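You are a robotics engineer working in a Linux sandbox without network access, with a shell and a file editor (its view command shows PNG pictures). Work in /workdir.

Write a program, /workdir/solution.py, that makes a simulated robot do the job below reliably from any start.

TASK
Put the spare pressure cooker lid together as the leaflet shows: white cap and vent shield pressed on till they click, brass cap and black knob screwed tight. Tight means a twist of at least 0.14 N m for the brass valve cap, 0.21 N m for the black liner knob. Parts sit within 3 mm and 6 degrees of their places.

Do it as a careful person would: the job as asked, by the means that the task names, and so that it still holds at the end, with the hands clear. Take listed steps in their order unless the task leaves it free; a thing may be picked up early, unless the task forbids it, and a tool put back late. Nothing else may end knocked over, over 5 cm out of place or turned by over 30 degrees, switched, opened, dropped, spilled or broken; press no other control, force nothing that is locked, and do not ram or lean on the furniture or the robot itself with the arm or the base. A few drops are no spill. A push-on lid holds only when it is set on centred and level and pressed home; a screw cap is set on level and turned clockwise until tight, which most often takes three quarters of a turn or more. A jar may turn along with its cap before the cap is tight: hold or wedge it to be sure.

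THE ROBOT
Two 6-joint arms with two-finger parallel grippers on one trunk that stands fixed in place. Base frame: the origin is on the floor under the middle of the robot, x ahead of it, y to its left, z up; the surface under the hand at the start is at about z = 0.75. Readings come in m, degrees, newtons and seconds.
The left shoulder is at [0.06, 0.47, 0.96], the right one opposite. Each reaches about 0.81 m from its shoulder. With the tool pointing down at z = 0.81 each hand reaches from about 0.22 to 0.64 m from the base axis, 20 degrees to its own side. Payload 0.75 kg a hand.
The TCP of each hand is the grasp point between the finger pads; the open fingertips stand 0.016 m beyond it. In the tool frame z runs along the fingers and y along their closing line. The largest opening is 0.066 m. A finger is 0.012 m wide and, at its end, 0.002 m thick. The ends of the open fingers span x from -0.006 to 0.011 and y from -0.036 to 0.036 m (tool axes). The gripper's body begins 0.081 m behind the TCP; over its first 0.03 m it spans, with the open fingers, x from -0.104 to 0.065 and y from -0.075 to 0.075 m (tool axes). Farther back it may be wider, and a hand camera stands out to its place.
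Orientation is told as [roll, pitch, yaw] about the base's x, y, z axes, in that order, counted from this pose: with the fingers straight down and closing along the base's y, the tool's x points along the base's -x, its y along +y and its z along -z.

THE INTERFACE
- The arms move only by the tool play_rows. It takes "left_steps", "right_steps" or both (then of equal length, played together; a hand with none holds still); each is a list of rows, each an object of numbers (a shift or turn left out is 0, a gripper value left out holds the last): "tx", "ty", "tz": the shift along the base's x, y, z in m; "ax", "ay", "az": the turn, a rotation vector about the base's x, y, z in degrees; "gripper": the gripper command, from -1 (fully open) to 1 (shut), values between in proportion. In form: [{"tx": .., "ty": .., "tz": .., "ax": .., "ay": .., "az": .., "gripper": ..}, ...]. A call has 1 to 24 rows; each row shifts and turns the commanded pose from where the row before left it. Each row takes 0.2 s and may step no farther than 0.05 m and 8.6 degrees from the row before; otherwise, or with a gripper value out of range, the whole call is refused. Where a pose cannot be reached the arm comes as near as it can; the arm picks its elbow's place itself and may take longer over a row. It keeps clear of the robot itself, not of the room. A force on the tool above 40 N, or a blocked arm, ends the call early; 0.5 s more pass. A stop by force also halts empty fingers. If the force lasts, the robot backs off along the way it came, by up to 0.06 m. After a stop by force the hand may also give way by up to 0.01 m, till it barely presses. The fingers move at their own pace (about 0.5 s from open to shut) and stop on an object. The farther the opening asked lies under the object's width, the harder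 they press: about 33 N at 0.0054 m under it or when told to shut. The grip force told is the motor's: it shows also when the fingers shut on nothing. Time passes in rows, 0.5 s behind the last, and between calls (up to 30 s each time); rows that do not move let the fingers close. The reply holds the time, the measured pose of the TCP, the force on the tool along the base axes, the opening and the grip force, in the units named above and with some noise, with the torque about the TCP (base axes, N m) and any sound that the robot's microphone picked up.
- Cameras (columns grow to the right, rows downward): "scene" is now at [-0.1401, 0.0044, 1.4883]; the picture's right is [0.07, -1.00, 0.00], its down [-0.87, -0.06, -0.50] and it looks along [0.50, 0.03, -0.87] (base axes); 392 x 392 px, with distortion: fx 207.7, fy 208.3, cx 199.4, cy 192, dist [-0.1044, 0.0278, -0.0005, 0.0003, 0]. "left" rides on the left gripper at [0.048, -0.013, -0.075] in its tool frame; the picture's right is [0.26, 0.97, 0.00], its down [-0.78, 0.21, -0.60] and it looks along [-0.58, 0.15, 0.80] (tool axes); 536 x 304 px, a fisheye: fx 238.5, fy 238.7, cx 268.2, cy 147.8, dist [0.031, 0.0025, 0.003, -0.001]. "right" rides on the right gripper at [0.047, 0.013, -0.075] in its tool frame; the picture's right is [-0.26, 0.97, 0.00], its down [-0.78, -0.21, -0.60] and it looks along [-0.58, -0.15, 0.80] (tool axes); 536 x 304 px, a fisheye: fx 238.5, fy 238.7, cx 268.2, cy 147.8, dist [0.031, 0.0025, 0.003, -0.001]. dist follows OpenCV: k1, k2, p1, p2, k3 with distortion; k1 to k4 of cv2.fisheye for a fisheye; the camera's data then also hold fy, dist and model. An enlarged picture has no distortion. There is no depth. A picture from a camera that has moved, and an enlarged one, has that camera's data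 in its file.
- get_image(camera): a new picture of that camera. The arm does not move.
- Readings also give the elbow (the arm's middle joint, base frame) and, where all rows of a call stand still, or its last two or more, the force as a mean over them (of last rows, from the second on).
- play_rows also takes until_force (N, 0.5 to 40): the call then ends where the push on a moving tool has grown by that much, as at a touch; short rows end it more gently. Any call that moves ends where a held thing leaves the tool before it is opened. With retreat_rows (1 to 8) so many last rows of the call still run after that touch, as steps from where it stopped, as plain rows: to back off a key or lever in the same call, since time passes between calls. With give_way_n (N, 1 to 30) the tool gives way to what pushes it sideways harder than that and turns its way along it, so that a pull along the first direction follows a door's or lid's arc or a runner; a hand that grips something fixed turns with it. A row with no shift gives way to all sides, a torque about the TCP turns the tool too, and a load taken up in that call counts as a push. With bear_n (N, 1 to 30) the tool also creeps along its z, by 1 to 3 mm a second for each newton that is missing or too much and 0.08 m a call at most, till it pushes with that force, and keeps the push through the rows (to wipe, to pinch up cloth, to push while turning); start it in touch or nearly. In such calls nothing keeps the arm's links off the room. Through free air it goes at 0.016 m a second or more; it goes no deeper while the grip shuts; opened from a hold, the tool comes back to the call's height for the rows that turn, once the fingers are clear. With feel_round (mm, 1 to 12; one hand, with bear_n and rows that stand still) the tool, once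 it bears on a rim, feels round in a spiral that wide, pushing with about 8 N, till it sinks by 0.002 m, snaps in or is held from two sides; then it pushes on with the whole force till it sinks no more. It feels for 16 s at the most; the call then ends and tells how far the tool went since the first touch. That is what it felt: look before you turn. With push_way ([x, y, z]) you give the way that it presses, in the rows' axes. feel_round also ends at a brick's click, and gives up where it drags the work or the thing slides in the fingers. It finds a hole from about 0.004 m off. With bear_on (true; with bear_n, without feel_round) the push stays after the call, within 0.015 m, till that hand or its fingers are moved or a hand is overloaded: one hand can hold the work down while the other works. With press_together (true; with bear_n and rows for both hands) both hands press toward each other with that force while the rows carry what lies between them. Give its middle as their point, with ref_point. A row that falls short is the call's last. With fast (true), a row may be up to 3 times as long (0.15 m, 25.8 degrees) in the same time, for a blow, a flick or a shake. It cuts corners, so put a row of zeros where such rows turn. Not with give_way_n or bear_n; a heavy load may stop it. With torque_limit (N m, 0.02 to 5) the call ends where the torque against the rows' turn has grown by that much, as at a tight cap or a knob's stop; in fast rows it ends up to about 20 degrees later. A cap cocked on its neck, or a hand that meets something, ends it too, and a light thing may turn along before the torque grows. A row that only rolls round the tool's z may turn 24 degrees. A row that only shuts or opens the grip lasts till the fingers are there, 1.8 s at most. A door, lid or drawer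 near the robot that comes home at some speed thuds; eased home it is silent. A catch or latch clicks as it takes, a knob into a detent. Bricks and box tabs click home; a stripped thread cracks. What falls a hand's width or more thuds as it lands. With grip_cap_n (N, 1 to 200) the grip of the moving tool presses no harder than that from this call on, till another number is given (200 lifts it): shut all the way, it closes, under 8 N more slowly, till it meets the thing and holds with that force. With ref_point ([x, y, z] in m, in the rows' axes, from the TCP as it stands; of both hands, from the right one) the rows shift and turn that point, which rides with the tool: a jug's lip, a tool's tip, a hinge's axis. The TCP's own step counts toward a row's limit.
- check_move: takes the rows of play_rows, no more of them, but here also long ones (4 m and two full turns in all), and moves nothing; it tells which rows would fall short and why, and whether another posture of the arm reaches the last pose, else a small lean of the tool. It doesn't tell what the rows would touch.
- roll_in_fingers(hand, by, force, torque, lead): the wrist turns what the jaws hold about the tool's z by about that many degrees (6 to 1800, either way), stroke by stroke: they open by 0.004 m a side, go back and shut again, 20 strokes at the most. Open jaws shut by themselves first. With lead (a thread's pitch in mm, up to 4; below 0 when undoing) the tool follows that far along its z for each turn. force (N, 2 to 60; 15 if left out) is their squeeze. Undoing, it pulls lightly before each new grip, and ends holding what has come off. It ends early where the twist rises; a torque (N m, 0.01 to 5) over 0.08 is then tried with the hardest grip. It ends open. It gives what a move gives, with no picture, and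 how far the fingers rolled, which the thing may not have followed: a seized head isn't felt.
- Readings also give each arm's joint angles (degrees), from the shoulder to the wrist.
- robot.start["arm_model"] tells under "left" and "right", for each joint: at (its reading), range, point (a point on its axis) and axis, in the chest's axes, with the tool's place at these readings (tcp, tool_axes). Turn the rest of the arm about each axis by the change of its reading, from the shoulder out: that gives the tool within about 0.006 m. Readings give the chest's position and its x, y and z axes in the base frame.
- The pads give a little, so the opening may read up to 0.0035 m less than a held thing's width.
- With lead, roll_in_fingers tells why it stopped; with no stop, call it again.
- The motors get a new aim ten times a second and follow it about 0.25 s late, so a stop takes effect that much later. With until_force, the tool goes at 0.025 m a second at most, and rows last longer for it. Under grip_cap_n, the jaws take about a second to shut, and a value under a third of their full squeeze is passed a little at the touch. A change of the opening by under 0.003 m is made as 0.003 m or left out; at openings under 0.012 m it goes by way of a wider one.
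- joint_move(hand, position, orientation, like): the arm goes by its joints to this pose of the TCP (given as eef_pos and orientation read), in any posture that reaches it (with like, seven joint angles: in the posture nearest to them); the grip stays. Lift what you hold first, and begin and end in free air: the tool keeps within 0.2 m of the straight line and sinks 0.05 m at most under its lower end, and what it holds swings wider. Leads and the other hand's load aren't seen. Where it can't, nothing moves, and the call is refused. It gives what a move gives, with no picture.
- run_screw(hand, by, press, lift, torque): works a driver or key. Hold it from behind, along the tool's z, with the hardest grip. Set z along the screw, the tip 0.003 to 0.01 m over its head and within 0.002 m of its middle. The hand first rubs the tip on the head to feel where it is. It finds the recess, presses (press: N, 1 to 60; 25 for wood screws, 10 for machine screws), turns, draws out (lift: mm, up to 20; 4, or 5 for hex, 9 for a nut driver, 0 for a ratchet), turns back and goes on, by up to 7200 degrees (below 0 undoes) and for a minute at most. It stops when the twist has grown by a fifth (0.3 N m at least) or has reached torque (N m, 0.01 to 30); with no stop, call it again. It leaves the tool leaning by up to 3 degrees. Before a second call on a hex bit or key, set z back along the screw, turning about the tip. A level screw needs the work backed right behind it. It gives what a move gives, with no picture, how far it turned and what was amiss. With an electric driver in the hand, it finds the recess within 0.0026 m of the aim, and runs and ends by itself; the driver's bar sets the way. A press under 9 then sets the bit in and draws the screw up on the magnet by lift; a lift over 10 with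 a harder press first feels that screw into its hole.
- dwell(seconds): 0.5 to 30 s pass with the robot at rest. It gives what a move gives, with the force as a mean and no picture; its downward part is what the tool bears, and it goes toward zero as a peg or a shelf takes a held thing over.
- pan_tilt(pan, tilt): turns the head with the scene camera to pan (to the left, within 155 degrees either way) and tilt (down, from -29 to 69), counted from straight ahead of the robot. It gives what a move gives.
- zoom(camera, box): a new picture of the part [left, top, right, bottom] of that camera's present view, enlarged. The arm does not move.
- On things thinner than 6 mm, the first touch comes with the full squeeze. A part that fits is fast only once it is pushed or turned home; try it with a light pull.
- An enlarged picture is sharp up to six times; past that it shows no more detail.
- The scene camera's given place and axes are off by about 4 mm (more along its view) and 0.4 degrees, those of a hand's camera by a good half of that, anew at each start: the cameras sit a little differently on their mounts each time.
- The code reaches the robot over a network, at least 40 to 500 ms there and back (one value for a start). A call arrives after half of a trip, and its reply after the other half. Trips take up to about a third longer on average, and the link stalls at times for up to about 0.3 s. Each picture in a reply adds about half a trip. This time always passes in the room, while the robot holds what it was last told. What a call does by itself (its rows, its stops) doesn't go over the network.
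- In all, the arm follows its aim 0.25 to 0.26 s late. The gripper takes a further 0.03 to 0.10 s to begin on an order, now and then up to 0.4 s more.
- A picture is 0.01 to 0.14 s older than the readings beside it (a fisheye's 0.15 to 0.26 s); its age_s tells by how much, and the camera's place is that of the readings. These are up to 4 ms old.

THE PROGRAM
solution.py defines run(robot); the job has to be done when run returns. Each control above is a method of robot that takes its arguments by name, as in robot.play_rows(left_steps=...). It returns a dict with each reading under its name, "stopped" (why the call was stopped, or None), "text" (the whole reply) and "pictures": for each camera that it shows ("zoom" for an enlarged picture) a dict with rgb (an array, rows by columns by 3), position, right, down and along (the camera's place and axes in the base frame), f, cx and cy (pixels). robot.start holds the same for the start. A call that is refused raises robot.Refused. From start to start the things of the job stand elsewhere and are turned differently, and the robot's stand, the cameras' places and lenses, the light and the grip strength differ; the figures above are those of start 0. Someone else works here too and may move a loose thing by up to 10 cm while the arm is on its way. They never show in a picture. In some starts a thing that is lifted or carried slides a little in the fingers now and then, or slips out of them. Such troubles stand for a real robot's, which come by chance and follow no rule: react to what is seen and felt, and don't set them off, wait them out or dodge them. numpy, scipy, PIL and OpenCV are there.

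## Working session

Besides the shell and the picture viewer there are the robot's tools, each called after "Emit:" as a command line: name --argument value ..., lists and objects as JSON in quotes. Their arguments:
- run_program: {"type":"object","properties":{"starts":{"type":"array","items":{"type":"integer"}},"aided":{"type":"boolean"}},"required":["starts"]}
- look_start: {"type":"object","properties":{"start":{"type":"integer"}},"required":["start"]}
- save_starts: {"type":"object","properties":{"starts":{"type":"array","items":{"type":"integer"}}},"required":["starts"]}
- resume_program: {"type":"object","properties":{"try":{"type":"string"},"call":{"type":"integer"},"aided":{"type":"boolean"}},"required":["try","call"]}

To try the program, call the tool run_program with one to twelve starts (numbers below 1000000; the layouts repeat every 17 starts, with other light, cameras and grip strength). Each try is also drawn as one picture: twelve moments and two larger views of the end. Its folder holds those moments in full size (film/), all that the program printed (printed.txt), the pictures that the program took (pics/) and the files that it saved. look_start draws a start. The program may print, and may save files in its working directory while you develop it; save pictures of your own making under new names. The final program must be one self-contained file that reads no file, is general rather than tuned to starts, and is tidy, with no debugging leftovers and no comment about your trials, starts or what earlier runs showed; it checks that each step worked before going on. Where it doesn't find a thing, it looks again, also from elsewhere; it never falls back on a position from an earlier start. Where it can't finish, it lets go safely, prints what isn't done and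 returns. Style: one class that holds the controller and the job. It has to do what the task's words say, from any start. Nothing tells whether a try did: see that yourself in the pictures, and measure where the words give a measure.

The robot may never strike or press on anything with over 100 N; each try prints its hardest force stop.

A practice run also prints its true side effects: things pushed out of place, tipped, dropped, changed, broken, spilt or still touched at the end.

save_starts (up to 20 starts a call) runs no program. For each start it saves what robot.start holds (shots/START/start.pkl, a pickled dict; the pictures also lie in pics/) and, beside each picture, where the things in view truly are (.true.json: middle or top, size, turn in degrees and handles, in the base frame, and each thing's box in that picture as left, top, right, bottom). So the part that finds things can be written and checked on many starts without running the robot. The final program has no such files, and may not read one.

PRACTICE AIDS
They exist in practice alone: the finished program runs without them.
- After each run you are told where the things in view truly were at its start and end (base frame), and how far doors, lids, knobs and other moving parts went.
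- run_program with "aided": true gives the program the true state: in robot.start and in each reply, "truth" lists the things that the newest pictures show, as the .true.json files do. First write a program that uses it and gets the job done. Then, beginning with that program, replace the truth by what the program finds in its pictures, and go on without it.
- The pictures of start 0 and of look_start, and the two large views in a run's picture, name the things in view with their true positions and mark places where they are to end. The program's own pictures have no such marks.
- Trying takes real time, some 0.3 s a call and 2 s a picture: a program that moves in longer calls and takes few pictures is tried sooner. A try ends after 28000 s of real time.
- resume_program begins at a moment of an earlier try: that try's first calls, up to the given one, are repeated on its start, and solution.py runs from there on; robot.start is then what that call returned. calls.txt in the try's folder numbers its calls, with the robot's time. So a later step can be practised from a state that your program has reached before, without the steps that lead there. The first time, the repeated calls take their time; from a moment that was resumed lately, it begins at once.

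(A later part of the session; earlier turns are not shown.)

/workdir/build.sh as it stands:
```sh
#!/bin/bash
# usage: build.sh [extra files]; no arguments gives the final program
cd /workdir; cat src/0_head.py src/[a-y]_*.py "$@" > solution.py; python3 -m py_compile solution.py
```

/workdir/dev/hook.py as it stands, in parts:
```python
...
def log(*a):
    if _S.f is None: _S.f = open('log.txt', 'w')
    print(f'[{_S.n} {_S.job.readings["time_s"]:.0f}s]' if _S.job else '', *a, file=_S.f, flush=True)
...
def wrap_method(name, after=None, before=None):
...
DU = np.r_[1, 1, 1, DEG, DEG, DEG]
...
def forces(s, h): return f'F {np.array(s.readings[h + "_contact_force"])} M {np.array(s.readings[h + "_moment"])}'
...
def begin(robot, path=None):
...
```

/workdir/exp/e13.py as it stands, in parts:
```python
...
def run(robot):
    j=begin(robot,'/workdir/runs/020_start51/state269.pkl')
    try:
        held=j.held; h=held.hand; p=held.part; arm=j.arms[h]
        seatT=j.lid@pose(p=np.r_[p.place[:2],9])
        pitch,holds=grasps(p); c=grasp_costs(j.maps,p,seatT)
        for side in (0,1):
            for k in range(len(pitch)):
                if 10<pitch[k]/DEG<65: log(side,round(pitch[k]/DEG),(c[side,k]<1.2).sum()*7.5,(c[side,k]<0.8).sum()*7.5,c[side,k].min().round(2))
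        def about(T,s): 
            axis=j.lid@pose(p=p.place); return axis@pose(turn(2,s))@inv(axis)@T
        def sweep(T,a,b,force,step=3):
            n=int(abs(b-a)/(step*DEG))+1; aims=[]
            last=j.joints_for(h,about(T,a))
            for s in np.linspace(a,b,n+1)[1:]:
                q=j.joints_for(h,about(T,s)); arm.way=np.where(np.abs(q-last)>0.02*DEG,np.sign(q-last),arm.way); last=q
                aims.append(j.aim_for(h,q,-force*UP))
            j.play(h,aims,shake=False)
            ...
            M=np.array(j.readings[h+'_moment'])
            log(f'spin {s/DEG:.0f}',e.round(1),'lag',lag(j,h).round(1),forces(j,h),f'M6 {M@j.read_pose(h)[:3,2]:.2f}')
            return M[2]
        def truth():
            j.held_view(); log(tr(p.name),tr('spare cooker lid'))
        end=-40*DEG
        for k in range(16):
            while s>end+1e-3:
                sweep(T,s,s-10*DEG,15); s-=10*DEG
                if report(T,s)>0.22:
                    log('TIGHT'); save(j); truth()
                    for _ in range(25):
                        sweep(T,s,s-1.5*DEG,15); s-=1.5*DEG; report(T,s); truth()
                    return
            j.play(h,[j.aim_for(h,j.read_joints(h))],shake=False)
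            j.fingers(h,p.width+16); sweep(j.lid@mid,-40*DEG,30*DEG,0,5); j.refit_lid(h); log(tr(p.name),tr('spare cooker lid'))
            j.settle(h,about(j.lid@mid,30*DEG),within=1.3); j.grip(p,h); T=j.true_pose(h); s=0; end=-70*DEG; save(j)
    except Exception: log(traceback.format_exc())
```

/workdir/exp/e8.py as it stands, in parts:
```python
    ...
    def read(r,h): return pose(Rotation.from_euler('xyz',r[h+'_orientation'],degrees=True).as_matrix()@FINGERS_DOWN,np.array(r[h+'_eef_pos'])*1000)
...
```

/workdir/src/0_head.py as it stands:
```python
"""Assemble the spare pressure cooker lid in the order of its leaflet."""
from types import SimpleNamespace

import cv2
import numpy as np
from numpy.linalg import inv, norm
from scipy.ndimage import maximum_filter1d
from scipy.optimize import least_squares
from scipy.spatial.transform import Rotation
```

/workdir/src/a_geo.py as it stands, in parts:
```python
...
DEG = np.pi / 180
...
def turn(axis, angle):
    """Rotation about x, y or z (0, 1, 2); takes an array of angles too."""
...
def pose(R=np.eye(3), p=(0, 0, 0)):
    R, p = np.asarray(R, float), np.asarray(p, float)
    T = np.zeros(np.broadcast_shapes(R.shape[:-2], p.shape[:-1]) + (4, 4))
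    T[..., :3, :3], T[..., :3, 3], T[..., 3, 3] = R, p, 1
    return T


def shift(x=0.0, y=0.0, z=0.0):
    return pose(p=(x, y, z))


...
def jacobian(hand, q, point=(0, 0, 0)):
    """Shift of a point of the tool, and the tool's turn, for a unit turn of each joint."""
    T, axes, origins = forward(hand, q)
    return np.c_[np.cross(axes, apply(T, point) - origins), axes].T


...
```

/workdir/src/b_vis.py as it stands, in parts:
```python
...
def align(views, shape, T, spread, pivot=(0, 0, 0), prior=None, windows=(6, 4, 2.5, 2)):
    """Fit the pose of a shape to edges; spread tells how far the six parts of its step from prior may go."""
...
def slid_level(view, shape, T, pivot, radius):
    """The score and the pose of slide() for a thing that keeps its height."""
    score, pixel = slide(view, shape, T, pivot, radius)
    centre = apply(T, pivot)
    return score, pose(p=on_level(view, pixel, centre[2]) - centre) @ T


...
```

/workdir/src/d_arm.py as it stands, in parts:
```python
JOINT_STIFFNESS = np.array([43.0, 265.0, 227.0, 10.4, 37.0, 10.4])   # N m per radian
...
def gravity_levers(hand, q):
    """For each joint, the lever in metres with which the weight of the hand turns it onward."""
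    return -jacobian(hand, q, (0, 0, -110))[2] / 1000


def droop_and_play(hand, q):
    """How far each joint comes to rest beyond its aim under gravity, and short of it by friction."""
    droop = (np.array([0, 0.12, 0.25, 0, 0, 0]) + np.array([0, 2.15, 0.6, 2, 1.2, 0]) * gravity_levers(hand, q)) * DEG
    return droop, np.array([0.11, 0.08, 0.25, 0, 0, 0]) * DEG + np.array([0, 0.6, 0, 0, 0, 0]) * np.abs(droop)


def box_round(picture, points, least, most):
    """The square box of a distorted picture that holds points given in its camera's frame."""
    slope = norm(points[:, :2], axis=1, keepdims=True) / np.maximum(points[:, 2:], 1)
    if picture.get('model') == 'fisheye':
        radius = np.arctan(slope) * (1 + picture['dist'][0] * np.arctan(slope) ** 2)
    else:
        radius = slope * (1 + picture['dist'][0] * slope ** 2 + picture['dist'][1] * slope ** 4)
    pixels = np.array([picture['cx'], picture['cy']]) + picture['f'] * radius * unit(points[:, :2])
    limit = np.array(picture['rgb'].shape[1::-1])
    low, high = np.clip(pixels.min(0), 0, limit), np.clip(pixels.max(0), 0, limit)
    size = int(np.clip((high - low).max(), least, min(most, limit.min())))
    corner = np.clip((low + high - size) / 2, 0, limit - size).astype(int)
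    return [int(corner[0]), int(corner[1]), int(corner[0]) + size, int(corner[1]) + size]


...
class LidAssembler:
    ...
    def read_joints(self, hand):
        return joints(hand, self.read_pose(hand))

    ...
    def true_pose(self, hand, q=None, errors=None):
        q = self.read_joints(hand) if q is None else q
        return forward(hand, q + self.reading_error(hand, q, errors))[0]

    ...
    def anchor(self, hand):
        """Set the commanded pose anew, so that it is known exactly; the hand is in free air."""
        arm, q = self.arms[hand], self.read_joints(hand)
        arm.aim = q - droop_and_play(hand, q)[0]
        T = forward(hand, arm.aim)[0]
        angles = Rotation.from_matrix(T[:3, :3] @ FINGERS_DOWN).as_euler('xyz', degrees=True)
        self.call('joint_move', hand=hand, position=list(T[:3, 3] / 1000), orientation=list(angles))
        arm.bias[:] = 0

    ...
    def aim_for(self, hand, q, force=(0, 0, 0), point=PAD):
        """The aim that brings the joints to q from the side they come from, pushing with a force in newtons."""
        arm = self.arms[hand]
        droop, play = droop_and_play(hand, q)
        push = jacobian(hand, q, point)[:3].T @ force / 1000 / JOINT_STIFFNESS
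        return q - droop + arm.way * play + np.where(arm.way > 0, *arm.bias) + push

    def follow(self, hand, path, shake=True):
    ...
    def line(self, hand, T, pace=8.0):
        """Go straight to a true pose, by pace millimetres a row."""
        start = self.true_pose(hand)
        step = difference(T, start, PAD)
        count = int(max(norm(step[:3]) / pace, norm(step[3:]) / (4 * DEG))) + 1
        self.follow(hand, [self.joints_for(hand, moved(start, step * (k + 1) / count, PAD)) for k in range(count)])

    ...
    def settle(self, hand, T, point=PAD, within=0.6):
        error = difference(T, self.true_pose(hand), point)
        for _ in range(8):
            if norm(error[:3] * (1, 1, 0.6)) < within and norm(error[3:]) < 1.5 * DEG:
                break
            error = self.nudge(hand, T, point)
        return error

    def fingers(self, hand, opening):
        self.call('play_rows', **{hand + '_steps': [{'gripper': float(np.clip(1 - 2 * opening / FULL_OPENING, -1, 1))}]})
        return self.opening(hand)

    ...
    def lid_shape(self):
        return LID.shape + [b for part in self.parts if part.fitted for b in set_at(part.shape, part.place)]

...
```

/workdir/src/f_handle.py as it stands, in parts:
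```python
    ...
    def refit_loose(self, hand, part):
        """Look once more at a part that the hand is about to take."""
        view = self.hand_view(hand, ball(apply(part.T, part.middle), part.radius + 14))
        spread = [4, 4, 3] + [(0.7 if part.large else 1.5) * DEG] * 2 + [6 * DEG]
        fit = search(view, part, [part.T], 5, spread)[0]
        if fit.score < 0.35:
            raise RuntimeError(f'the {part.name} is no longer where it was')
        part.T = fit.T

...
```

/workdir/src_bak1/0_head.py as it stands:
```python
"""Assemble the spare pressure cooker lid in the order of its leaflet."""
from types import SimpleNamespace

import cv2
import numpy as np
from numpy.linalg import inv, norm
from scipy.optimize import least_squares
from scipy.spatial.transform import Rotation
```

View /workdir/tmp/m.png

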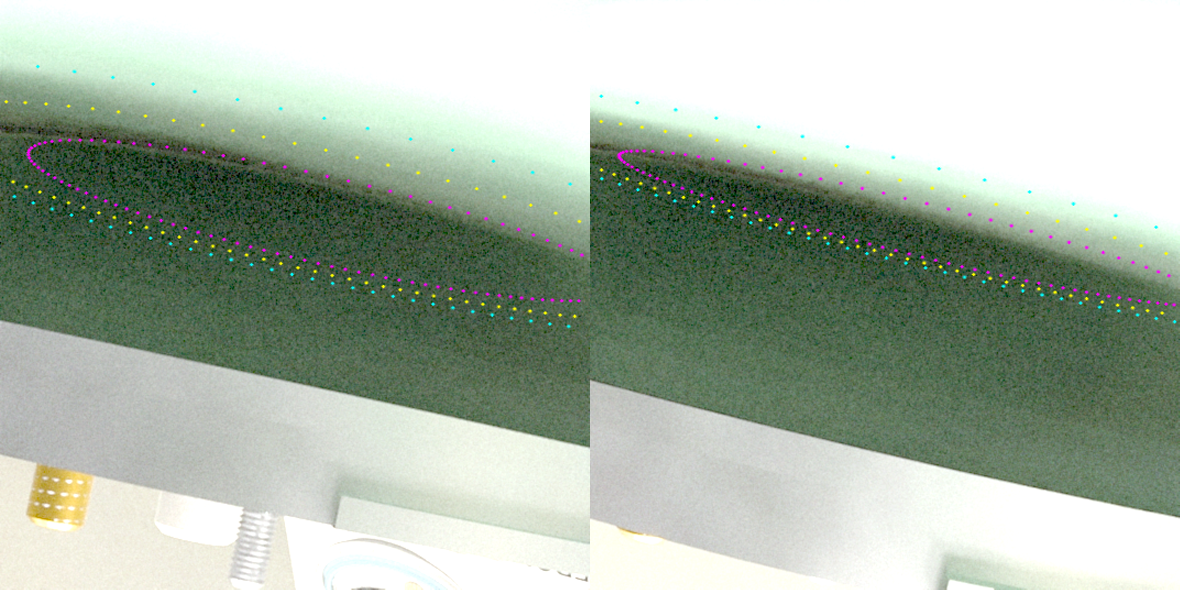

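```bash
cd /workdir && python3 - <<'E'
s=open('src/d_arm.py').read()
a=s.index("def droop_and_play"); b=s.index("def box_round")
s=s[:a]+'''def droop(hand, q):
    """How far each joint comes to rest beyond its aim under gravity."""
    return (np.array([0, 0.12, 0.25, 0, 0, 0]) + np.array([0, 2.15, 0.6, 2, 1.2, 0]) * gravity_levers(hand, q)) * DEG


def play(load):
    """How far each joint stays short of its aim by friction, given how far its load bends it."""
    return np.array([0.11, 0.08, 0.25, 0, 0, 0]) * DEG + np.array([0, 0.6, 0, 0, 0, 0]) * np.abs(load)


'''+s[b:]
s=s.replace("arm.aim = q - droop_and_play(hand, q)[0]","arm.aim = q - droop(hand, q)")
s=s.replace('''        droop, play = droop_and_play(hand, q)
        push = jacobian(hand, q, point)[:3].T @ force / 1000 / JOINT_STIFFNESS
        return q - droop + arm.way * play + np.where(arm.way > 0, *arm.bias) + push
''','''        load = droop(hand, q) - jacobian(hand, q, point)[:3].T @ force / 1000 / JOINT_STIFFNESS
        return q - load + arm.way * play(load) + np.where(arm.way > 0, *arm.bias)
''')
open('src/d_arm.py','w').write(s)
s=open('src/f_handle.py').read()
s=s.replace('''        if fit.score < 0.35:
            raise RuntimeError('the lid is not where it was')''','''        if fit.score < 0.48:   # it slides and turns easily
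            starts = [slid_level(small, self.lid_shape(), self.lid @ pose(turn(2, yaw * DEG)), (0, 0, 0), 40)
                      for yaw in range(-40, 41, 4)]
            for _, T in sorted(starts, key=lambda start: -start[0])[:4]:
                T = align([small], self.lid_shape(), T, spread, windows=(8, 5, 3)).T
                fit = max(fit, align([view], self.lid_shape(), T, spread, windows=(5, 3, 2, 2)), key=lambda f: f.score)
        if fit.score < 0.35:
            raise RuntimeError('the lid is not where it was')''')
open('src/f_handle.py','w').write(s)
s=open('exp/e13.py').read()
s=s.replace("sweep(T,s,s-10*DEG,15); s-=10*DEG","sweep(T,s,s-10*DEG,5); s-=10*DEG").replace("sweep(T,s,s-1.5*DEG,15)","sweep(T,s,s-1.5*DEG,5)").replace(">0.22",">0.19")
s=s.replace("for side in (0,1):","for side in ():")
open('exp/e13.py','w').write(s)
E
./build.sh dev/hook.py exp/e13.py
```

```text
(no output)
```

Emit:
resume_program --try "020_start51" --call 269 --aided true

```text
start 51: the program ran to its end; ended at 904 s after 289 calls; force stops 0; side effects: relid valve cap is still touched; picture: runs/024_start51/film.png
truly, at the start (base frame, m): red float middle [0.37, 0.121, 0.762], turned -53.0 degrees; safety valve plunger middle [0.347, -0.219, 0.763], turned -154.0 degrees; blue sealing ring middle [0.603, 0.408, 0.772], turned 79.0 degrees; aluminum liner plate middle [0.648, -0.308, 0.771], turned -8.0 degrees; white float cap middle [0.395, 0.038, 0.769], turned 148.0 degrees; brass valve cap middle [0.456, -0.164, 0.776], turned 66.0 degrees; vent shield middle [0.347, -0.237, 0.762], turned 35.0 degrees; black liner knob middle [0.366, -0.382, 0.76], turned -46.0 degrees; spare cooker lid middle [0.538, 0.03, 0.797], turned -90.0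 degrees; green prep board middle [0.563, 0.03, 0.762], turned -90.0 degrees
truly, at the end (base frame, m): blue sealing ring middle [0.603, 0.408, 0.772], turned 79.0 degrees; aluminum liner plate middle [0.648, -0.308, 0.771], turned -9.0 degrees; brass valve cap middle [0.476, 0.021, 0.816], turned 28.0 degrees; vent shield middle [0.317, -0.18, 0.763], turned 30.0 degrees; black liner knob middle [0.366, -0.382, 0.76], turned -46.0 degrees; spare cooker lid middle [0.528, 0.027, 0.797], turned -84.0 degrees; green prep board middle [0.563, 0.03, 0.762], turned -90.0 degrees; cooker lid leaflet middle [0.838, 0.03, 0.883], turned -90.0 degrees; tray divider middle [0.373, 0.791, 0.788], turned -90.0 degrees; tray divider middle [0.338, 0.791, 0.788], turned -90.0 degrees
```

```bash
cd /workdir/runs/024_start51 && sed '/TIGHT/,$d' log.txt | grep -E "truth" | cut -c1-150| head -24; grep -B8 TIGHT log.txt | cut -c1-170; sed -n '/TIGHT/,$p' log.txt | cut -c1-170 | head -40; tail -5 log.txt | cut -c1-170; ls *.pkl
```

```text
[277 496s] (truth [486.  30. 821.] tilt 0 yaw -20.0 @277) (truth [538.  30. 797.] tilt 0 yaw -90.0 @277)
[291 519s] (truth [484.  29. 821.] tilt 0 yaw -91.0 @291) (truth [536.  30. 797.] tilt 0 yaw -89.0 @291)
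[304 541s] (truth [484.  28. 820.] tilt 0 yaw -160.0 @304) (truth [536.  29. 797.] tilt 0 yaw -88.0 @304)
[317 563s] (truth [482.  26. 820.] tilt 0 yaw 127.0 @317) (truth [534.  29. 797.] tilt 0 yaw -88.0 @317)
[332 587s] (truth [481.  26. 820.] tilt 0 yaw 58.0 @332) (truth [533.  28. 797.] tilt 0 yaw -87.0 @332)
[345 609s] (truth [481.  24. 819.] tilt 0 yaw -12.0 @345) (truth [533.  28. 797.] tilt 0 yaw -86.0 @345)
[358 631s] (truth [479.  23. 819.] tilt 0 yaw -84.0 @358) (truth [531.  27. 797.] tilt 0 yaw -85.0 @358)
[378 662s] (truth [479.  23. 819.] tilt 0 yaw -152.0 @378) (truth [531.  27. 797.] tilt 0 yaw -85.0 @378)
[392 685s] (truth [478.  22. 818.] tilt 0 yaw 138.0 @392) (truth [530.  27. 797.] tilt 0 yaw -84.0 @392)
[412 717s] (truth [477.  21. 818.] tilt 0 yaw 68.0 @412) (truth [529.  27. 797.] tilt 0 yaw -84.0 @412)
[426 740s] (truth [477.  21. 818.] tilt 0 yaw -1.0 @426) (truth [529.  27. 797.] tilt 0 yaw -84.0 @426)
[446 772s] (truth [477.  20. 818.] tilt 0 yaw -73.0 @446) (truth [529.  27. 797.] tilt 0 yaw -83.0 @446)
[466 805s] (truth [476.  21. 817.] tilt 0 yaw -146.0 @466) (truth [528.  27. 797.] tilt 0 yaw -84.0 @466)
[480 828s] (truth [476.  22. 817.] tilt 0 yaw 144.0 @480) (truth [528.  27. 797.] tilt 0 yaw -84.0 @480)
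[494 851s] (truth [475.  21. 817.] tilt 0 yaw 73.0 @494) (truth [527.  27. 797.] tilt 0 yaw -83.0 @494)
[494 851s]  lidfit 0.57 [-1.02 -0.51 -0.03 -0.   -0.01  0.9 ]
[494 851s] (truth [475.  21. 817.] tilt 0 yaw 73.0 @494) (truth [527.  27. 797.] tilt 0 yaw -83.0 @494)
[502 863s]  settle 8x [-2.76 -2.39 -5.2  -0.61  0.32  0.38]
[503 864s]  fingers 0.0 -> 25.5 F 32.1
[504 866s] spin -10 [ 0.  -0.  -0.3 -0.9 -0.5  0.8] lag [-0.2 -2.1  1.7 -0.1 -0.9 -0.5] F [11.1 10.3  1.8] M [0.   0.23 0.11] M6 0.01
[505 868s] spin -20 [ 0.3 -0.  -0.3 -0.9 -0.3  0.7] lag [-0.2 -2.1  1.8  0.4 -1.  -0.5] F [11.5 11.6  0.5] M [0.   0.26 0.09] M6 0.04
[506 869s] spin -30 [ 0.4  0.  -0.4 -0.6 -0.1  0.8] lag [-0.  -2.   1.5  0.  -0.6  0.3] F [10.7 11.3  0.5] M [-0.06  0.19  0.19] M6 -0.10
[507 871s] spin -40 [ 0.1  0.  -0.6 -0.7  0.1  0.7] lag [-0.  -2.1  1.8  0.3 -0.9  0.4] F [ 6.1  6.4 -0.3] M [0.19 0.04 0.23] M6 -0.12
[507 871s] TIGHT
[507 871s] TIGHT
[508 871s] (truth [477.  21. 817.] tilt 0 yaw 37.0 @508) (truth [528.  27. 797.] tilt 0 yaw -83.0 @508)
[509 872s] spin -42 [-0.  -0.  -0.4 -0.8  0.1  0.8] lag [-0.1 -2.   1.7  0.5 -0.9  0.5] F [ 5.7  5.9 -0.9] M [0.23 0.   0.2 ] M6 -0.10
[510 872s] (truth [477.  21. 817.] tilt 0 yaw 36.0 @510) (truth [528.  27. 797.] tilt 0 yaw -83.0 @510)
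[511 874s] spin -43 [-0.2  0.  -0.4 -0.8  0.1  1.3] lag [ 0.  -2.   1.2  0.  -0.9  1.4] F [6.6 6.4 0.3] M [-0.17  0.15  0.19] M6 -0.17
[512 874s] (truth [477.  21. 817.] tilt 0 yaw 35.0 @512) (truth [528.  27. 797.] tilt 0 yaw -83.0 @512)
[513 875s] spin -45 [-0.2 -0.1 -0.4 -0.7  0.1  0.7] lag [-0.1 -1.   1.   0.6 -0.7  0.5] F [-0.5 -2.6  1.5] M [0.04 0.1  0.21] M6 -0.13
[514 875s] (truth [476.  21. 817.] tilt 0 yaw 33.0 @514) (truth [528.  27. 797.] tilt 0 yaw -83.0 @514)
[515 876s] spin -46 [-0.1 -0.  -0.5 -0.8  0.   1. ] lag [-0.  -1.   1.1  0.5 -0.7  0.9] F [-2.  -3.3  4.3] M [0.16 0.08 0.24] M6 -0.12
[516 876s] (truth [476.  21. 816.] tilt 0 yaw 32.0 @516) (truth [528.  27. 797.] tilt 0 yaw -83.0 @516)
[517 877s] spin -48 [-0.2 -0.1 -0.4 -0.8  0.2  1.3] lag [ 0.  -1.   1.1  0.1 -0.9  1.5] F [-4.3 -6.  -0.3] M [ 0.2  -0.17  0.28] M6 -0.23
[518 877s] (truth [476.  21. 816.] tilt 0 yaw 31.0 @518) (truth [528.  27. 797.] tilt 0 yaw -83.0 @518)
[519 879s] spin -49 [-0.3 -0.1 -0.5 -0.7  0.2  1.1] lag [ 0.  -1.   1.   0.3 -0.7  1.2] F [-4.  -5.9  1.3] M [ 0.21 -0.09  0.26] M6 -0.18
[520 879s] (truth [476.  21. 816.] tilt 0 yaw 29.0 @520) (truth [528.  27. 797.] tilt 0 yaw -83.0 @520)
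[521 880s] spin -51 [-0.4 -0.4 -0.8 -0.7  0.1  1. ] lag [-0.  -0.9  0.7  0.5 -0.5  1.1] F [-4.7 -7.3  2.6] M [ 0.25 -0.02  0.34] M6 -0.21
[522 880s] (truth [476.  21. 816.] tilt 0 yaw 28.0 @522) (truth [528.  27. 797.] tilt 0 yaw -84.0 @522)
[523 881s] spin -52 [-0.4 -0.4 -0.8 -0.7  0.4  1.5] lag [ 0.2 -0.9  0.9 -0.2 -0.6  2.2] F [-1.1 -3.1  2.8] M [-0.01  0.02  0.37] M6 -0.32
[524 881s] (truth [476.  21. 816.] tilt 0 yaw 28.0 @524) (truth [528.  26. 797.] tilt 0 yaw -84.0 @524)
[525 883s] spin -54 [-0.7 -0.6 -0.8 -0.9  0.3  1.2] lag [ 0.  -1.   1.   0.3 -0.9  1.5] F [-1.8 -4.5  4.4] M [-0.12  0.18  0.3 ] M6 -0.26
[526 883s] (truth [476.  21. 816.] tilt 0 yaw 28.0 @526) (truth [528.  26. 797.] tilt 0 yaw -84.0 @526)
[527 884s] spin -55 [-0.8 -0.6 -0.8 -0.9  0.5  1.3] lag [ 0.1 -1.   1.1  0.  -1.   2. ] F [-5.4 -9.3  1.5] M [ 0.09 -0.15  0.38] M6 -0.34
[528 884s] (truth [476.  21. 816.] tilt 0 yaw 28.0 @528) (truth [528.  26. 797.] tilt 0 yaw -84.0 @528)
[529 885s] spin -57 [-0.9 -0.8 -0.5 -0.8  0.5  1.2] lag [ 0.1 -0.9  0.8  0.2 -0.8  1.8] F [ -5.7 -10.4   3.3] M [ 0.22 -0.06  0.44] M6 -0.31
[530 885s] (truth [476.  21. 816.] tilt 0 yaw 28.0 @530) (truth [528.  26. 797.] tilt 0 yaw -84.0 @530)
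[531 887s] spin -58 [-0.8 -0.6 -0.5 -0.8  0.4  1.3] lag [ 0.1 -0.9  0.8  0.4 -0.7  1.8] F [ -7.  -10.7   2.8] M [ 0.15 -0.02  0.36] M6 -0.26
[532 887s] (truth [476.  21. 816.] tilt 0 yaw 28.0 @532) (truth [528.  26. 797.] tilt 0 yaw -84.0 @532)
[533 888s] spin -60 [-1.1 -0.7 -0.7 -0.7  0.9  1.1] lag [ 0.2 -1.   1.1 -0.3 -1.1  2.1] F [ -6.9 -11.3   2.8] M [ 0.16 -0.11  0.33] M6 -0.25
[534 888s] (truth [476.  21. 816.] tilt 0 yaw 28.0 @534) (truth [528.  26. 797.] tilt 0 yaw -84.0 @534)
[535 889s] spin -61 [-1.4 -0.8 -0.7 -0.6  1.   0.8] lag [ 0.2 -0.9  1.1 -0.1 -1.1  1.6] F [ -6.9 -11.2   2.6] M [ 0.22 -0.09  0.36] M6 -0.24
[536 889s] (truth [476.  21. 816.] tilt 0 yaw 28.0 @536) (truth [528.  26. 797.] tilt 0 yaw -84.0 @536)
[537 890s] spin -63 [-1.3 -0.7 -0.7 -0.5  1.1  0.9] lag [ 0.2 -0.9  1.  -0.3 -1.   1.9] F [ -6.1 -11.2   2.9] M [ 0.15 -0.13  0.3 ] M6 -0.23
[538 890s] (truth [476.  21. 816.] tilt 0 yaw 28.0 @538) (truth [528.  26. 797.] tilt 0 yaw -84.0 @538)
[539 892s] spin -64 [-1.1 -0.4 -0.7 -0.3  1.3  0.9] lag [ 0.3 -1.   1.1 -0.5 -1.   2.2] F [ -7.5 -11.8   3.6] M [ 0.15 -0.07  0.28] M6 -0.20
[540 892s] (truth [476.  21. 816.] tilt 0 yaw 28.0 @540) (truth [528.  26. 797.] tilt 0 yaw -84.0 @540)
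[541 893s] spin -66 [-1.  -0.4 -0.7 -0.2  1.1  0. ] lag [ 0.1 -1.   1.2  0.2 -1.1  0.8] F [-4.8 -9.1  2.8] M [ 0.27 -0.11  0.22] M6 -0.09
[542 893s] (truth [476.  21. 816.] tilt 0 yaw 28.0 @542) (truth [528.  26. 797.] tilt 0 yaw -84.0 @542)
[543 894s] spin -67 [-0.8 -0.3 -0.7 -0.2  1.4  0.1] lag [ 0.2 -1.1  1.5 -0.1 -1.3  1.1] F [-0.5 -1.   4.4] M [-0.21  0.1   0.07] M6 -0.14
[544 894s] (truth [476.  21. 816.] tilt 0 yaw 28.0 @544) (truth [528.  26. 797.] tilt 0 yaw -84.0 @544)
[545 896s] spin -68 [-0.5 -0.  -0.7 -0.   1.3  0. ] lag [ 0.3 -1.1  1.4 -0.  -1.1  1. ] F [-0.3 -1.3  4.4] M [-0.24  0.13  0.04] M6 -0.12
[546 896s] (truth [476.  21. 816.] tilt 0 yaw 28.0 @546) (truth [528.  27. 797.] tilt 0 yaw -84.0 @546)
[554 901s] (truth [476.  21. 816.] tilt 0 yaw 28.0 @554) (truth [528.  27. 797.] tilt 0 yaw -84.0 @554)
[555 903s] spin -76 [-1.5  0.  -1.2 -0.   1.4  0.4] lag [ 0.2 -0.9  1.   0.3 -0.8  1.3] F [ -6.  -13.5   1.9] M [ 0.22 -0.05  0.3 ] M6 -0.16
[556 903s] (truth [476.  21. 816.] tilt 0 yaw 28.0 @556) (truth [528.  27. 797.] tilt 0 yaw -84.0 @556)
[557 904s] spin -77 [-1.6  0.1 -1.2 -0.1  1.6  0.7] lag [ 0.3 -1.   1.1  0.1 -0.9  1.8] F [ -5.9 -10.9   2.6] M [ 0.27 -0.08  0.36] M6 -0.20
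[558 904s] (truth [476.  21. 816.] tilt 0 yaw 28.0 @558) (truth [528.  27. 797.] tilt 0 yaw -84.0 @558)
state280.pkl
state293.pkl
state306.pkl
state321.pkl
state334.pkl
state347.pkl
state367.pkl
state381.pkl
state401.pkl
state415.pkl
state435.pkl
state455.pkl
state469.pkl
state483.pkl
state503.pkl
state507.pkl
```

```bash
cd /workdir/runs/024_start51 && grep -E "settle|TEXT" log.txt | cut -c1-150; sed -n 2,22p log.txt | cut -c1-170; grep -n "joints allow" -r ../0*/printed.txt ../0*/log.txt | head -3 | cut -c1-400
```

```text
[279 500s]  settle 2x [-0.61 -0.74 -0.69 -0.06 -0.04  0.02]
[292 521s]  settle 1x [-0.09 -0.58 -1.48  0.33  0.14  0.16]
[305 543s]  settle 1x [-0.26 -1.07 -0.48  0.   -0.07  0.33]
[320 568s]  settle 3x [-0.81 -0.12 -0.68 -0.24  0.01  0.29]
[333 589s]  settle 1x [-0.14 -0.14 -0.17  0.32 -0.18 -0.02]
[346 611s]  settle 1x [-0.49 -0.52 -1.05  0.28 -0.19  0.14]
[366 643s]  settle 8x [-1.86 -1.11 -4.71 -0.25  0.1   0.16]
[380 666s]  settle 2x [-0.59 -0.56 -0.97 -0.05 -0.25  0.4 ]
[400 697s]  settle 8x [-0.83 -2.46 -2.45 -0.28  0.13  0.28]
[414 720s]  settle 2x [-0.56 -0.33 -0.82  0.15 -0.39  0.24]
[434 752s]  settle 8x [-2.43 -1.94 -5.47 -0.37  0.27  0.34]
[454 784s]  settle 8x [-2.15 -2.27 -4.76 -0.33  0.35  0.39]
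[468 808s]  settle 2x [-0.62 -0.69 -1.3  -0.14 -0.35  0.17]
[482 831s]  settle 2x [-0.42 -0.47 -0.62 -0.06 -0.38  0.28]
[502 863s]  settle 8x [-2.76 -2.39 -5.2  -0.61  0.32  0.38]
[271 486s] spin -20 [-0.3 -0.5  0.  -0.1  0.5  0.6] lag [ 0.1 -0.3  0.1  0.2  0.1  0.9] F [-4.8 -8.8  3.5] M [ 0.05 -0.27  0.05] M6 -0.10
[272 488s] spin -30 [-0.5 -0.6 -0.  -0.1  1.   0.2] lag [ 0.1 -0.5  0.6  0.3 -0.6  0.8] F [-5.2 -9.2  3.6] M [ 0.12 -0.19  0.11] M6 -0.08
[273 490s] spin -40 [-0.5 -0.7 -0.2  0.3  1.6 -0.2] lag [ 0.3 -0.6  1.1  0.1 -0.9  0.8] F [ -8.1 -12.2   5.4] M [ 0.11 -0.13  0.11] M6 -0.06
[275 492s]  fingers 43.0 -> 43.0 F 0.1
[277 496s]  lidfit 0.57 [-0.47  0.82  0.22 -0.02  0.03  0.78]
[277 496s] (truth [486.  30. 821.] tilt 0 yaw -20.0 @277) (truth [538.  30. 797.] tilt 0 yaw -90.0 @277)
[279 500s]  settle 2x [-0.61 -0.74 -0.69 -0.06 -0.04  0.02]
[280 501s]  fingers 0.0 -> 25.5 F 31.9
[281 503s] spin -10 [ 0.1 -0.2 -0.3 -0.7 -0.5  0.3] lag [-0.4 -1.6  1.  -0.1  0.  -0.7] F [15.  15.2  1. ] M [0.13 0.33 0.06] M6 0.12
[282 504s] spin -20 [ 0.1 -0.4 -0.3 -0.5 -0.4  0.8] lag [-0.2 -1.5  0.9 -0.2  0.2  0.2] F [13.1 14.4  1.5] M [-0.15  0.17  0.09] M6 -0.04
[283 506s] spin -30 [ 0.  -0.6 -0.4 -0.6 -0.2  0.7] lag [-0.2 -1.5  1.   0.2  0.   0.2] F [ 7.3  8.7 -0.7] M [ 0.22 -0.31 -0.01] M6 -0.05
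[284 508s] spin -40 [-0.1 -1.  -0.4 -0.5  0.   0.4] lag [-0.1 -0.5  0.4  0.5  0.1  0.2] F [3.2 3.4 4.1] M [-0.25  0.07  0.01] M6 -0.07
[285 509s] spin -50 [-1.  -1.7 -0.5 -0.3  0.5  0.9] lag [ 0.1 -0.2 -0.  -0.   0.3  1.3] F [-5.2 -7.7  4.2] M [ 0.05 -0.31  0.08] M6 -0.14
[286 511s] spin -60 [-1.1 -2.  -0.7 -0.2  1.1 -0.3] lag [ 0.1 -0.5  0.7  0.5 -0.7  0.2] F [ -6.7 -11.5   4.8] M [ 0.18 -0.22  0.07] M6 -0.02
[287 513s] spin -70 [-1.1 -2.  -0.8 -0.   1.5  0.3] lag [ 0.3 -0.4  0.6  0.1 -0.5  1.3] F [ -7.7 -12.4   4.8] M [-0.1  -0.07  0.12] M6 -0.16
[289 516s]  fingers 43.0 -> 43.2 F 0.0
[291 519s]  lidfit 0.57 [-1.27 -0.68  0.03  0.05 -0.05  0.99]
[291 519s] (truth [484.  29. 821.] tilt 0 yaw -91.0 @291) (truth [536.  30. 797.] tilt 0 yaw -89.0 @291)
[292 521s]  settle 1x [-0.09 -0.58 -1.48  0.33  0.14  0.16]
[293 523s]  fingers 0.0 -> 26.0 F 32.0
[294 525s] spin -10 [ 0.1 -0.3 -0.3 -0.7 -0.3  0.2] lag [-0.3 -1.7  1.4  0.2 -0.4 -1. ] F [13.9 12.3  2.4] M [0.06 0.34 0.07] M6 0.10
../003_start0/printed.txt:18:left joints allow a turn about the tool's z of: [160.0, -180.0]
../003_start0/printed.txt:19:right joints allow a turn about the tool's z of: [180.0, -160.0]
../005_start0/log.txt:80:left joints allow a turn about the tool's z of: [170.0, -170.0]
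```

```bash
cd /workdir && cat > exp/e15.py <<'E'
def run(robot):
    j=begin(robot,'/workdir/runs/024_start51/state503.pkl')
    try:
        h='right'; p=j.held.part; arm=j.arms[h]; j.fingers(h,43); j.held=None
        T0=j.true_pose(h); log('bias',arm.bias/DEG)
        def aft(s,r,h,T,*a,**k): log('  nudge',(r/DU).round(1),'q',(s.read_joints(h)/DEG).round(2),'lag',((arm.aim-s.read_joints(h))/DEG).round(2),'way',arm.way[:3],'bias',(arm.bias[:,1:3]/DEG).round(2).ravel(),forces(s,h)[:22])
        wrap_method('nudge',aft)
        for k in range(3):
            j.line(h,shift(z=30)@T0); j.line(h,shift(z=3)@T0,3)
            j.settle(h,T0,within=0.4)
            if k==0: j.line(h,shift(z=40)@T0); a=arm.aim.copy(); q=j.read_joints(h); j.anchor(h); log('anchor',(a-q)/DEG,(j.read_joints(h)-q)/DEG)
    except Exception: log(traceback.format_exc())
E
./build.sh dev/hook.py exp/e15.py
```

```text
(no output)
```

Emit:
resume_program --try "024_start51" --call 503 --aided true

```text
start 51: the program ran to its end; ended at 920 s after 32 calls; force stops 0; side effects: none; picture: runs/025_start51/film.png
truly, at the start (base frame, m): red float middle [0.37, 0.121, 0.762], turned -53.0 degrees; safety valve plunger middle [0.347, -0.219, 0.763], turned -154.0 degrees; blue sealing ring middle [0.603, 0.408, 0.772], turned 79.0 degrees; aluminum liner plate middle [0.648, -0.308, 0.771], turned -8.0 degrees; white float cap middle [0.395, 0.038, 0.769], turned 148.0 degrees; brass valve cap middle [0.456, -0.164, 0.776], turned 66.0 degrees; vent shield middle [0.347, -0.237, 0.762], turned 35.0 degrees; black liner knob middle [0.366, -0.382, 0.76], turned -46.0 degrees; spare cooker lid middle [0.538, 0.03, 0.797], turned -90.0 degrees; green prep board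 middle [0.563, 0.03, 0.762], turned -90.0 degrees
truly, at the end (base frame, m): red float middle [0.564, -0.015, 0.811], turned -70.0 degrees; blue sealing ring middle [0.603, 0.408, 0.772], turned 79.0 degrees; aluminum liner plate middle [0.648, -0.308, 0.771], turned -8.0 degrees; white float cap middle [0.564, -0.015, 0.823], turned 176.0 degrees; brass valve cap middle [0.477, 0.021, 0.817], turned 72.0 degrees; vent shield middle [0.317, -0.18, 0.763], turned 30.0 degrees; black liner knob middle [0.366, -0.382, 0.76], turned -46.0 degrees; spare cooker lid middle [0.528, 0.027, 0.797], turned -83.0 degrees; green prep board middle [0.563, 0.03, 0.762], turned -90.0 degrees; cooker lid leaflet middle [0.838, 0.03, 0.883], turned -90.0 degrees; tray divider middle [0.373, 0.791, 0.788], turned -90.0 degrees; tray divider middle [0.338, 0.791, 0.788], turned -90.0 degrees
```

```bash
cd /workdir/runs/025_start51 && cat log.txt | cut -c1-230
```

```text
[504 866s]  fingers 43.0 -> 43.5 F 0.1
[504 866s] bias [[-0.18 -0.5   0.5   0.43 -0.49 -0.5 ]
 [-0.23 -0.46  0.5   0.43 -0.49 -0.5 ]]
[507 873s]   nudge [-1.6 -0.3 -0.3  0.2 -0.3  0.6] q [ 42.96  55.6   47.51  25.44  58.47 -54.52] lag [-0.35 -1.33  1.11  0.95 -0.88 -1.49] way [-1.  1.  1.] bias [-0.5   0.5  -0.46  0.5 ] F [-3.4 -3.6  1.4] M [
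[508 875s]   nudge [-2.  -1.1 -3.4 -0.2  0.2  0.1] q [ 42.95  55.32  47.59  25.66  58.31 -55.19] lag [-0.33 -2.83  0.94  0.74 -0.65 -0.76] way [-1. -1.  1.] bias [-0.5   0.5  -0.48  0.5 ] F [ 4.8  6.3 -3.5] M [
[509 876s]   nudge [-3.3 -2.6 -6.4 -0.4  0.4  0.2] q [ 42.97  55.41  46.88  25.55  58.58 -54.88] lag [-0.36 -2.97  1.73  0.93 -0.98 -1.16] way [-1. -1.  1.] bias [-0.5  0.5 -0.5  0.5] F [11.8  9.4 -2.1] M [
[510 878s]   nudge [-2.8 -1.4 -3.6 -0.4  0.4  0.3] q [ 42.93  55.2   47.84  25.73  57.88 -55.2 ] lag [-0.31 -2.75  0.65  0.61 -0.17 -0.7 ] way [-1. -1.  1.] bias [-0.5   0.5  -0.45  0.5 ] F [10.5  9.7 -3.2] M [
[511 879s]   nudge [-1.9 -1.8 -4.1 -0.5 -0.1  0.4] q [ 42.92  55.24  47.71  26.01  58.15 -54.99] lag [-0.32 -2.83  1.04  0.56 -0.5  -1.15] way [-1. -1.  1.] bias [-0.5   0.5  -0.47  0.5 ] F [13.2 13.4 -2.5] M [
[512 881s]   nudge [-1.8 -2.  -4.6 -0.6 -0.1  0.4] q [ 42.92  55.17  47.78  26.11  58.09 -55.04] lag [-0.32 -2.74  0.9   0.48 -0.44 -1.1 ] way [-1. -1.  1.] bias [-0.5   0.5  -0.44  0.5 ] F [ 4.9  5.7 -3.6] M [
[513 882s]   nudge [-2.  -1.8 -5.4 -0.6  0.1  0.2] q [ 42.89  55.12  47.71  26.08  58.21 -55.35] lag [-0.3  -2.73  1.12  0.52 -0.71 -0.84] way [-1. -1.  1.] bias [-0.5   0.5  -0.41  0.5 ] F [ 2.4  2.4 -3.4] M [
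[514 884s]   nudge [-2.4 -1.8 -5.8 -0.5  0.2  0.4] q [ 42.93  55.08  47.68  25.82  58.15 -54.97] lag [-0.35 -2.71  1.28  0.91 -0.85 -1.35] way [-1. -1.  1.] bias [-0.5   0.5  -0.39  0.5 ] F [-2.5 -3.5 -2.2] M [
[514 884s]  settle 8x [-2.45 -1.79 -5.84 -0.49  0.19  0.4 ]
[516 887s] anchor [-0.26 -3.14  1.17  0.61 -0.59 -0.99] [-0.02  0.01 -0.07  0.03  0.11 -0.09]
[519 893s]   nudge [ 0.6  0.7  2.3  0.1 -0.4 -0.1] q [ 42.89  55.45  48.36  26.07  58.23 -55.69] lag [-0.09 -0.73 -0.08  0.11 -0.28 -0.04] way [-1.  1.  1.] bias [-0.12  0.06  0.    0.  ] F [-7.1 -5.4  1.7] M [
[520 895s]   nudge [ 0.   0.4  1.9 -0.1 -0.3 -0.1] q [ 42.88  55.34  48.56  26.16  57.87 -55.78] lag [-0.1  -2.44 -0.3   0.09  0.03  0.  ] way [-1. -1.  1.] bias [-0.12 -0.02 -0.05  0.  ] F [11.6 11.7 -3.8] M [
[521 896s]   nudge [ 0.1  0.9  0.7  0.2 -0.4  0.3] q [ 42.94  55.2   48.5   25.74  58.12 -55.08] lag [ 0.16 -2.46 -0.15  0.19 -0.32 -0.47] way [ 1. -1.  1.] bias [-0.12  0.01 -0.08  0.  ] F [-0.9 -1.4 -3.5] M [
[522 898s]   nudge [ 0.   0.6 -0.2  0.2 -0.1  0.3] q [ 43.    55.07  48.57  25.56  57.98 -55.08] lag [ 0.13 -2.34 -0.26  0.34 -0.26 -0.61] way [ 1. -1.  1.] bias [-0.12 -0.03 -0.04  0.  ] F [-1.8 -2.2 -3.9] M [
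[523 899s]   nudge [ 0.1  0.3 -1.2  0.2  0.1 -0.1] q [ 43.02  55.08  48.35  25.52  58.2  -55.4 ] lag [ 0.11 -2.39 -0.    0.45 -0.54 -0.44] way [ 1. -1.  1.] bias [-0.12  0.08 -0.04  0.  ] F [ 6.1  5.9 -2.9] M [
[524 901s]   nudge [ 0.5 -0.   0.2 -0.2  0.   0.1] q [ 43.    54.91  49.1   26.05  57.42 -55.67] lag [ 0.15 -2.21 -0.56  0.01 -0.05 -0.21] way [ 1. -1.  1.] bias [-0.12 -0.14  0.04  0.  ] F [ 2.6  2.5 -2.7] M [
[525 902s]   nudge [ 0.1 -0.2 -0.5 -0.3  0.2  0.1] q [ 42.99  54.8   49.2   26.04  57.25 -55.76] lag [ 0.14 -2.19 -0.44  0.1  -0.15 -0.27] way [ 1. -1.  1.] bias [-0.12 -0.19  0.09  0.  ] F [ 5.6  6.2 -3.1] M [
[525 902s]  settle 7x [ 0.06 -0.15 -0.53 -0.29  0.18  0.1 ]
[528 909s]   nudge [-1.1 -0.7 -0.9 -0.1  0.3 -0.1] q [ 43.02  55.21  48.26  25.65  57.8  -55.58] lag [ 0.16 -0.65 -0.21  0.08 -0.03 -0.05] way [1. 1. 1.] bias [-0.14 -0.1   0.09  0.  ] F [1.  1.5 2.7] M [-0.
[529 911s]   nudge [-0.3 -1.  -0.3  0.   0.2 -0.2] q [ 43.06  55.36  48.05  25.66  58.06 -55.53] lag [ 0.1  -0.78  0.03  0.11 -0.14 -0.02] way [1. 1. 1.] bias [-0.22  0.06  0.09  0.  ] F [3.1 2.4 2.2] M [-0.
[530 912s]   nudge [-0.2  0.5  1.3  0.4  0.2 -0.1] q [ 43.08  55.3   48.34  25.26  57.98 -55.38] lag [ 0.11 -0.64 -0.43  0.27  0.18  0.13] way [1. 1. 1.] bias [-0.19 -0.09  0.09  0.  ] F [-6.9 -6.5  0.5] M [
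[531 914s]   nudge [-0.4 -0.  -1.   0.4 -0.1  0.2] q [ 43.06  55.39  47.71  25.24  58.59 -54.75] lag [ 0.13 -0.77 -0.29  0.33 -0.34 -0.35] way [ 1.  1. -1.] bias [-0.23 -0.09  0.09  0.2 ] F [-8.  -7.   0.6] M [
[532 915s]   nudge [-0.1 -0.4 -1.1  0.3  0.1 -0.1] q [ 43.09  55.35  47.81  25.33  58.48 -55.14] lag [ 0.09 -0.68 -0.17  0.31 -0.22 -0.1 ] way [1. 1. 1.] bias [-0.21 -0.03  0.09  0.2 ] F [-5.8 -5.4  1.8] M [
[533 917s]   nudge [ 0.4 -0.7  0.8  0.2 -0.  -0.1] q [ 43.1   55.4   48.11  25.55  58.13 -55.29] lag [ 0.1  -0.75 -0.34  0.02  0.02  0.14] way [1. 1. 1.] bias [-0.24 -0.09  0.09  0.2 ] F [-6.2 -6.3  1.4] M [
[534 918s]   nudge [ 0.1 -0.4  1.5  0.1 -0.   0. ] q [ 43.05  55.37  48.35  25.69  57.87 -55.4 ] lag [-0.15 -2.42 -0.22  0.21  0.03 -0.03] way [-1. -1.  1.] bias [-0.24 -0.06  0.01  0.2 ] F [15.2 12.8 -2.7] M [
[535 920s]   nudge [-0.2  0.   1.1  0.1 -0.   0. ] q [ 43.    55.32  48.37  25.7   57.92 -55.44] lag [-0.13 -2.49 -0.13  0.26 -0.03 -0.05] way [-1. -1.  1.] bias [-0.24  0.   -0.07  0.2 ] F [ 4.7  5.1 -4.3] M [
[535 920s]  settle 8x [-0.2   0.02  1.11  0.1  -0.    0.  ]
```

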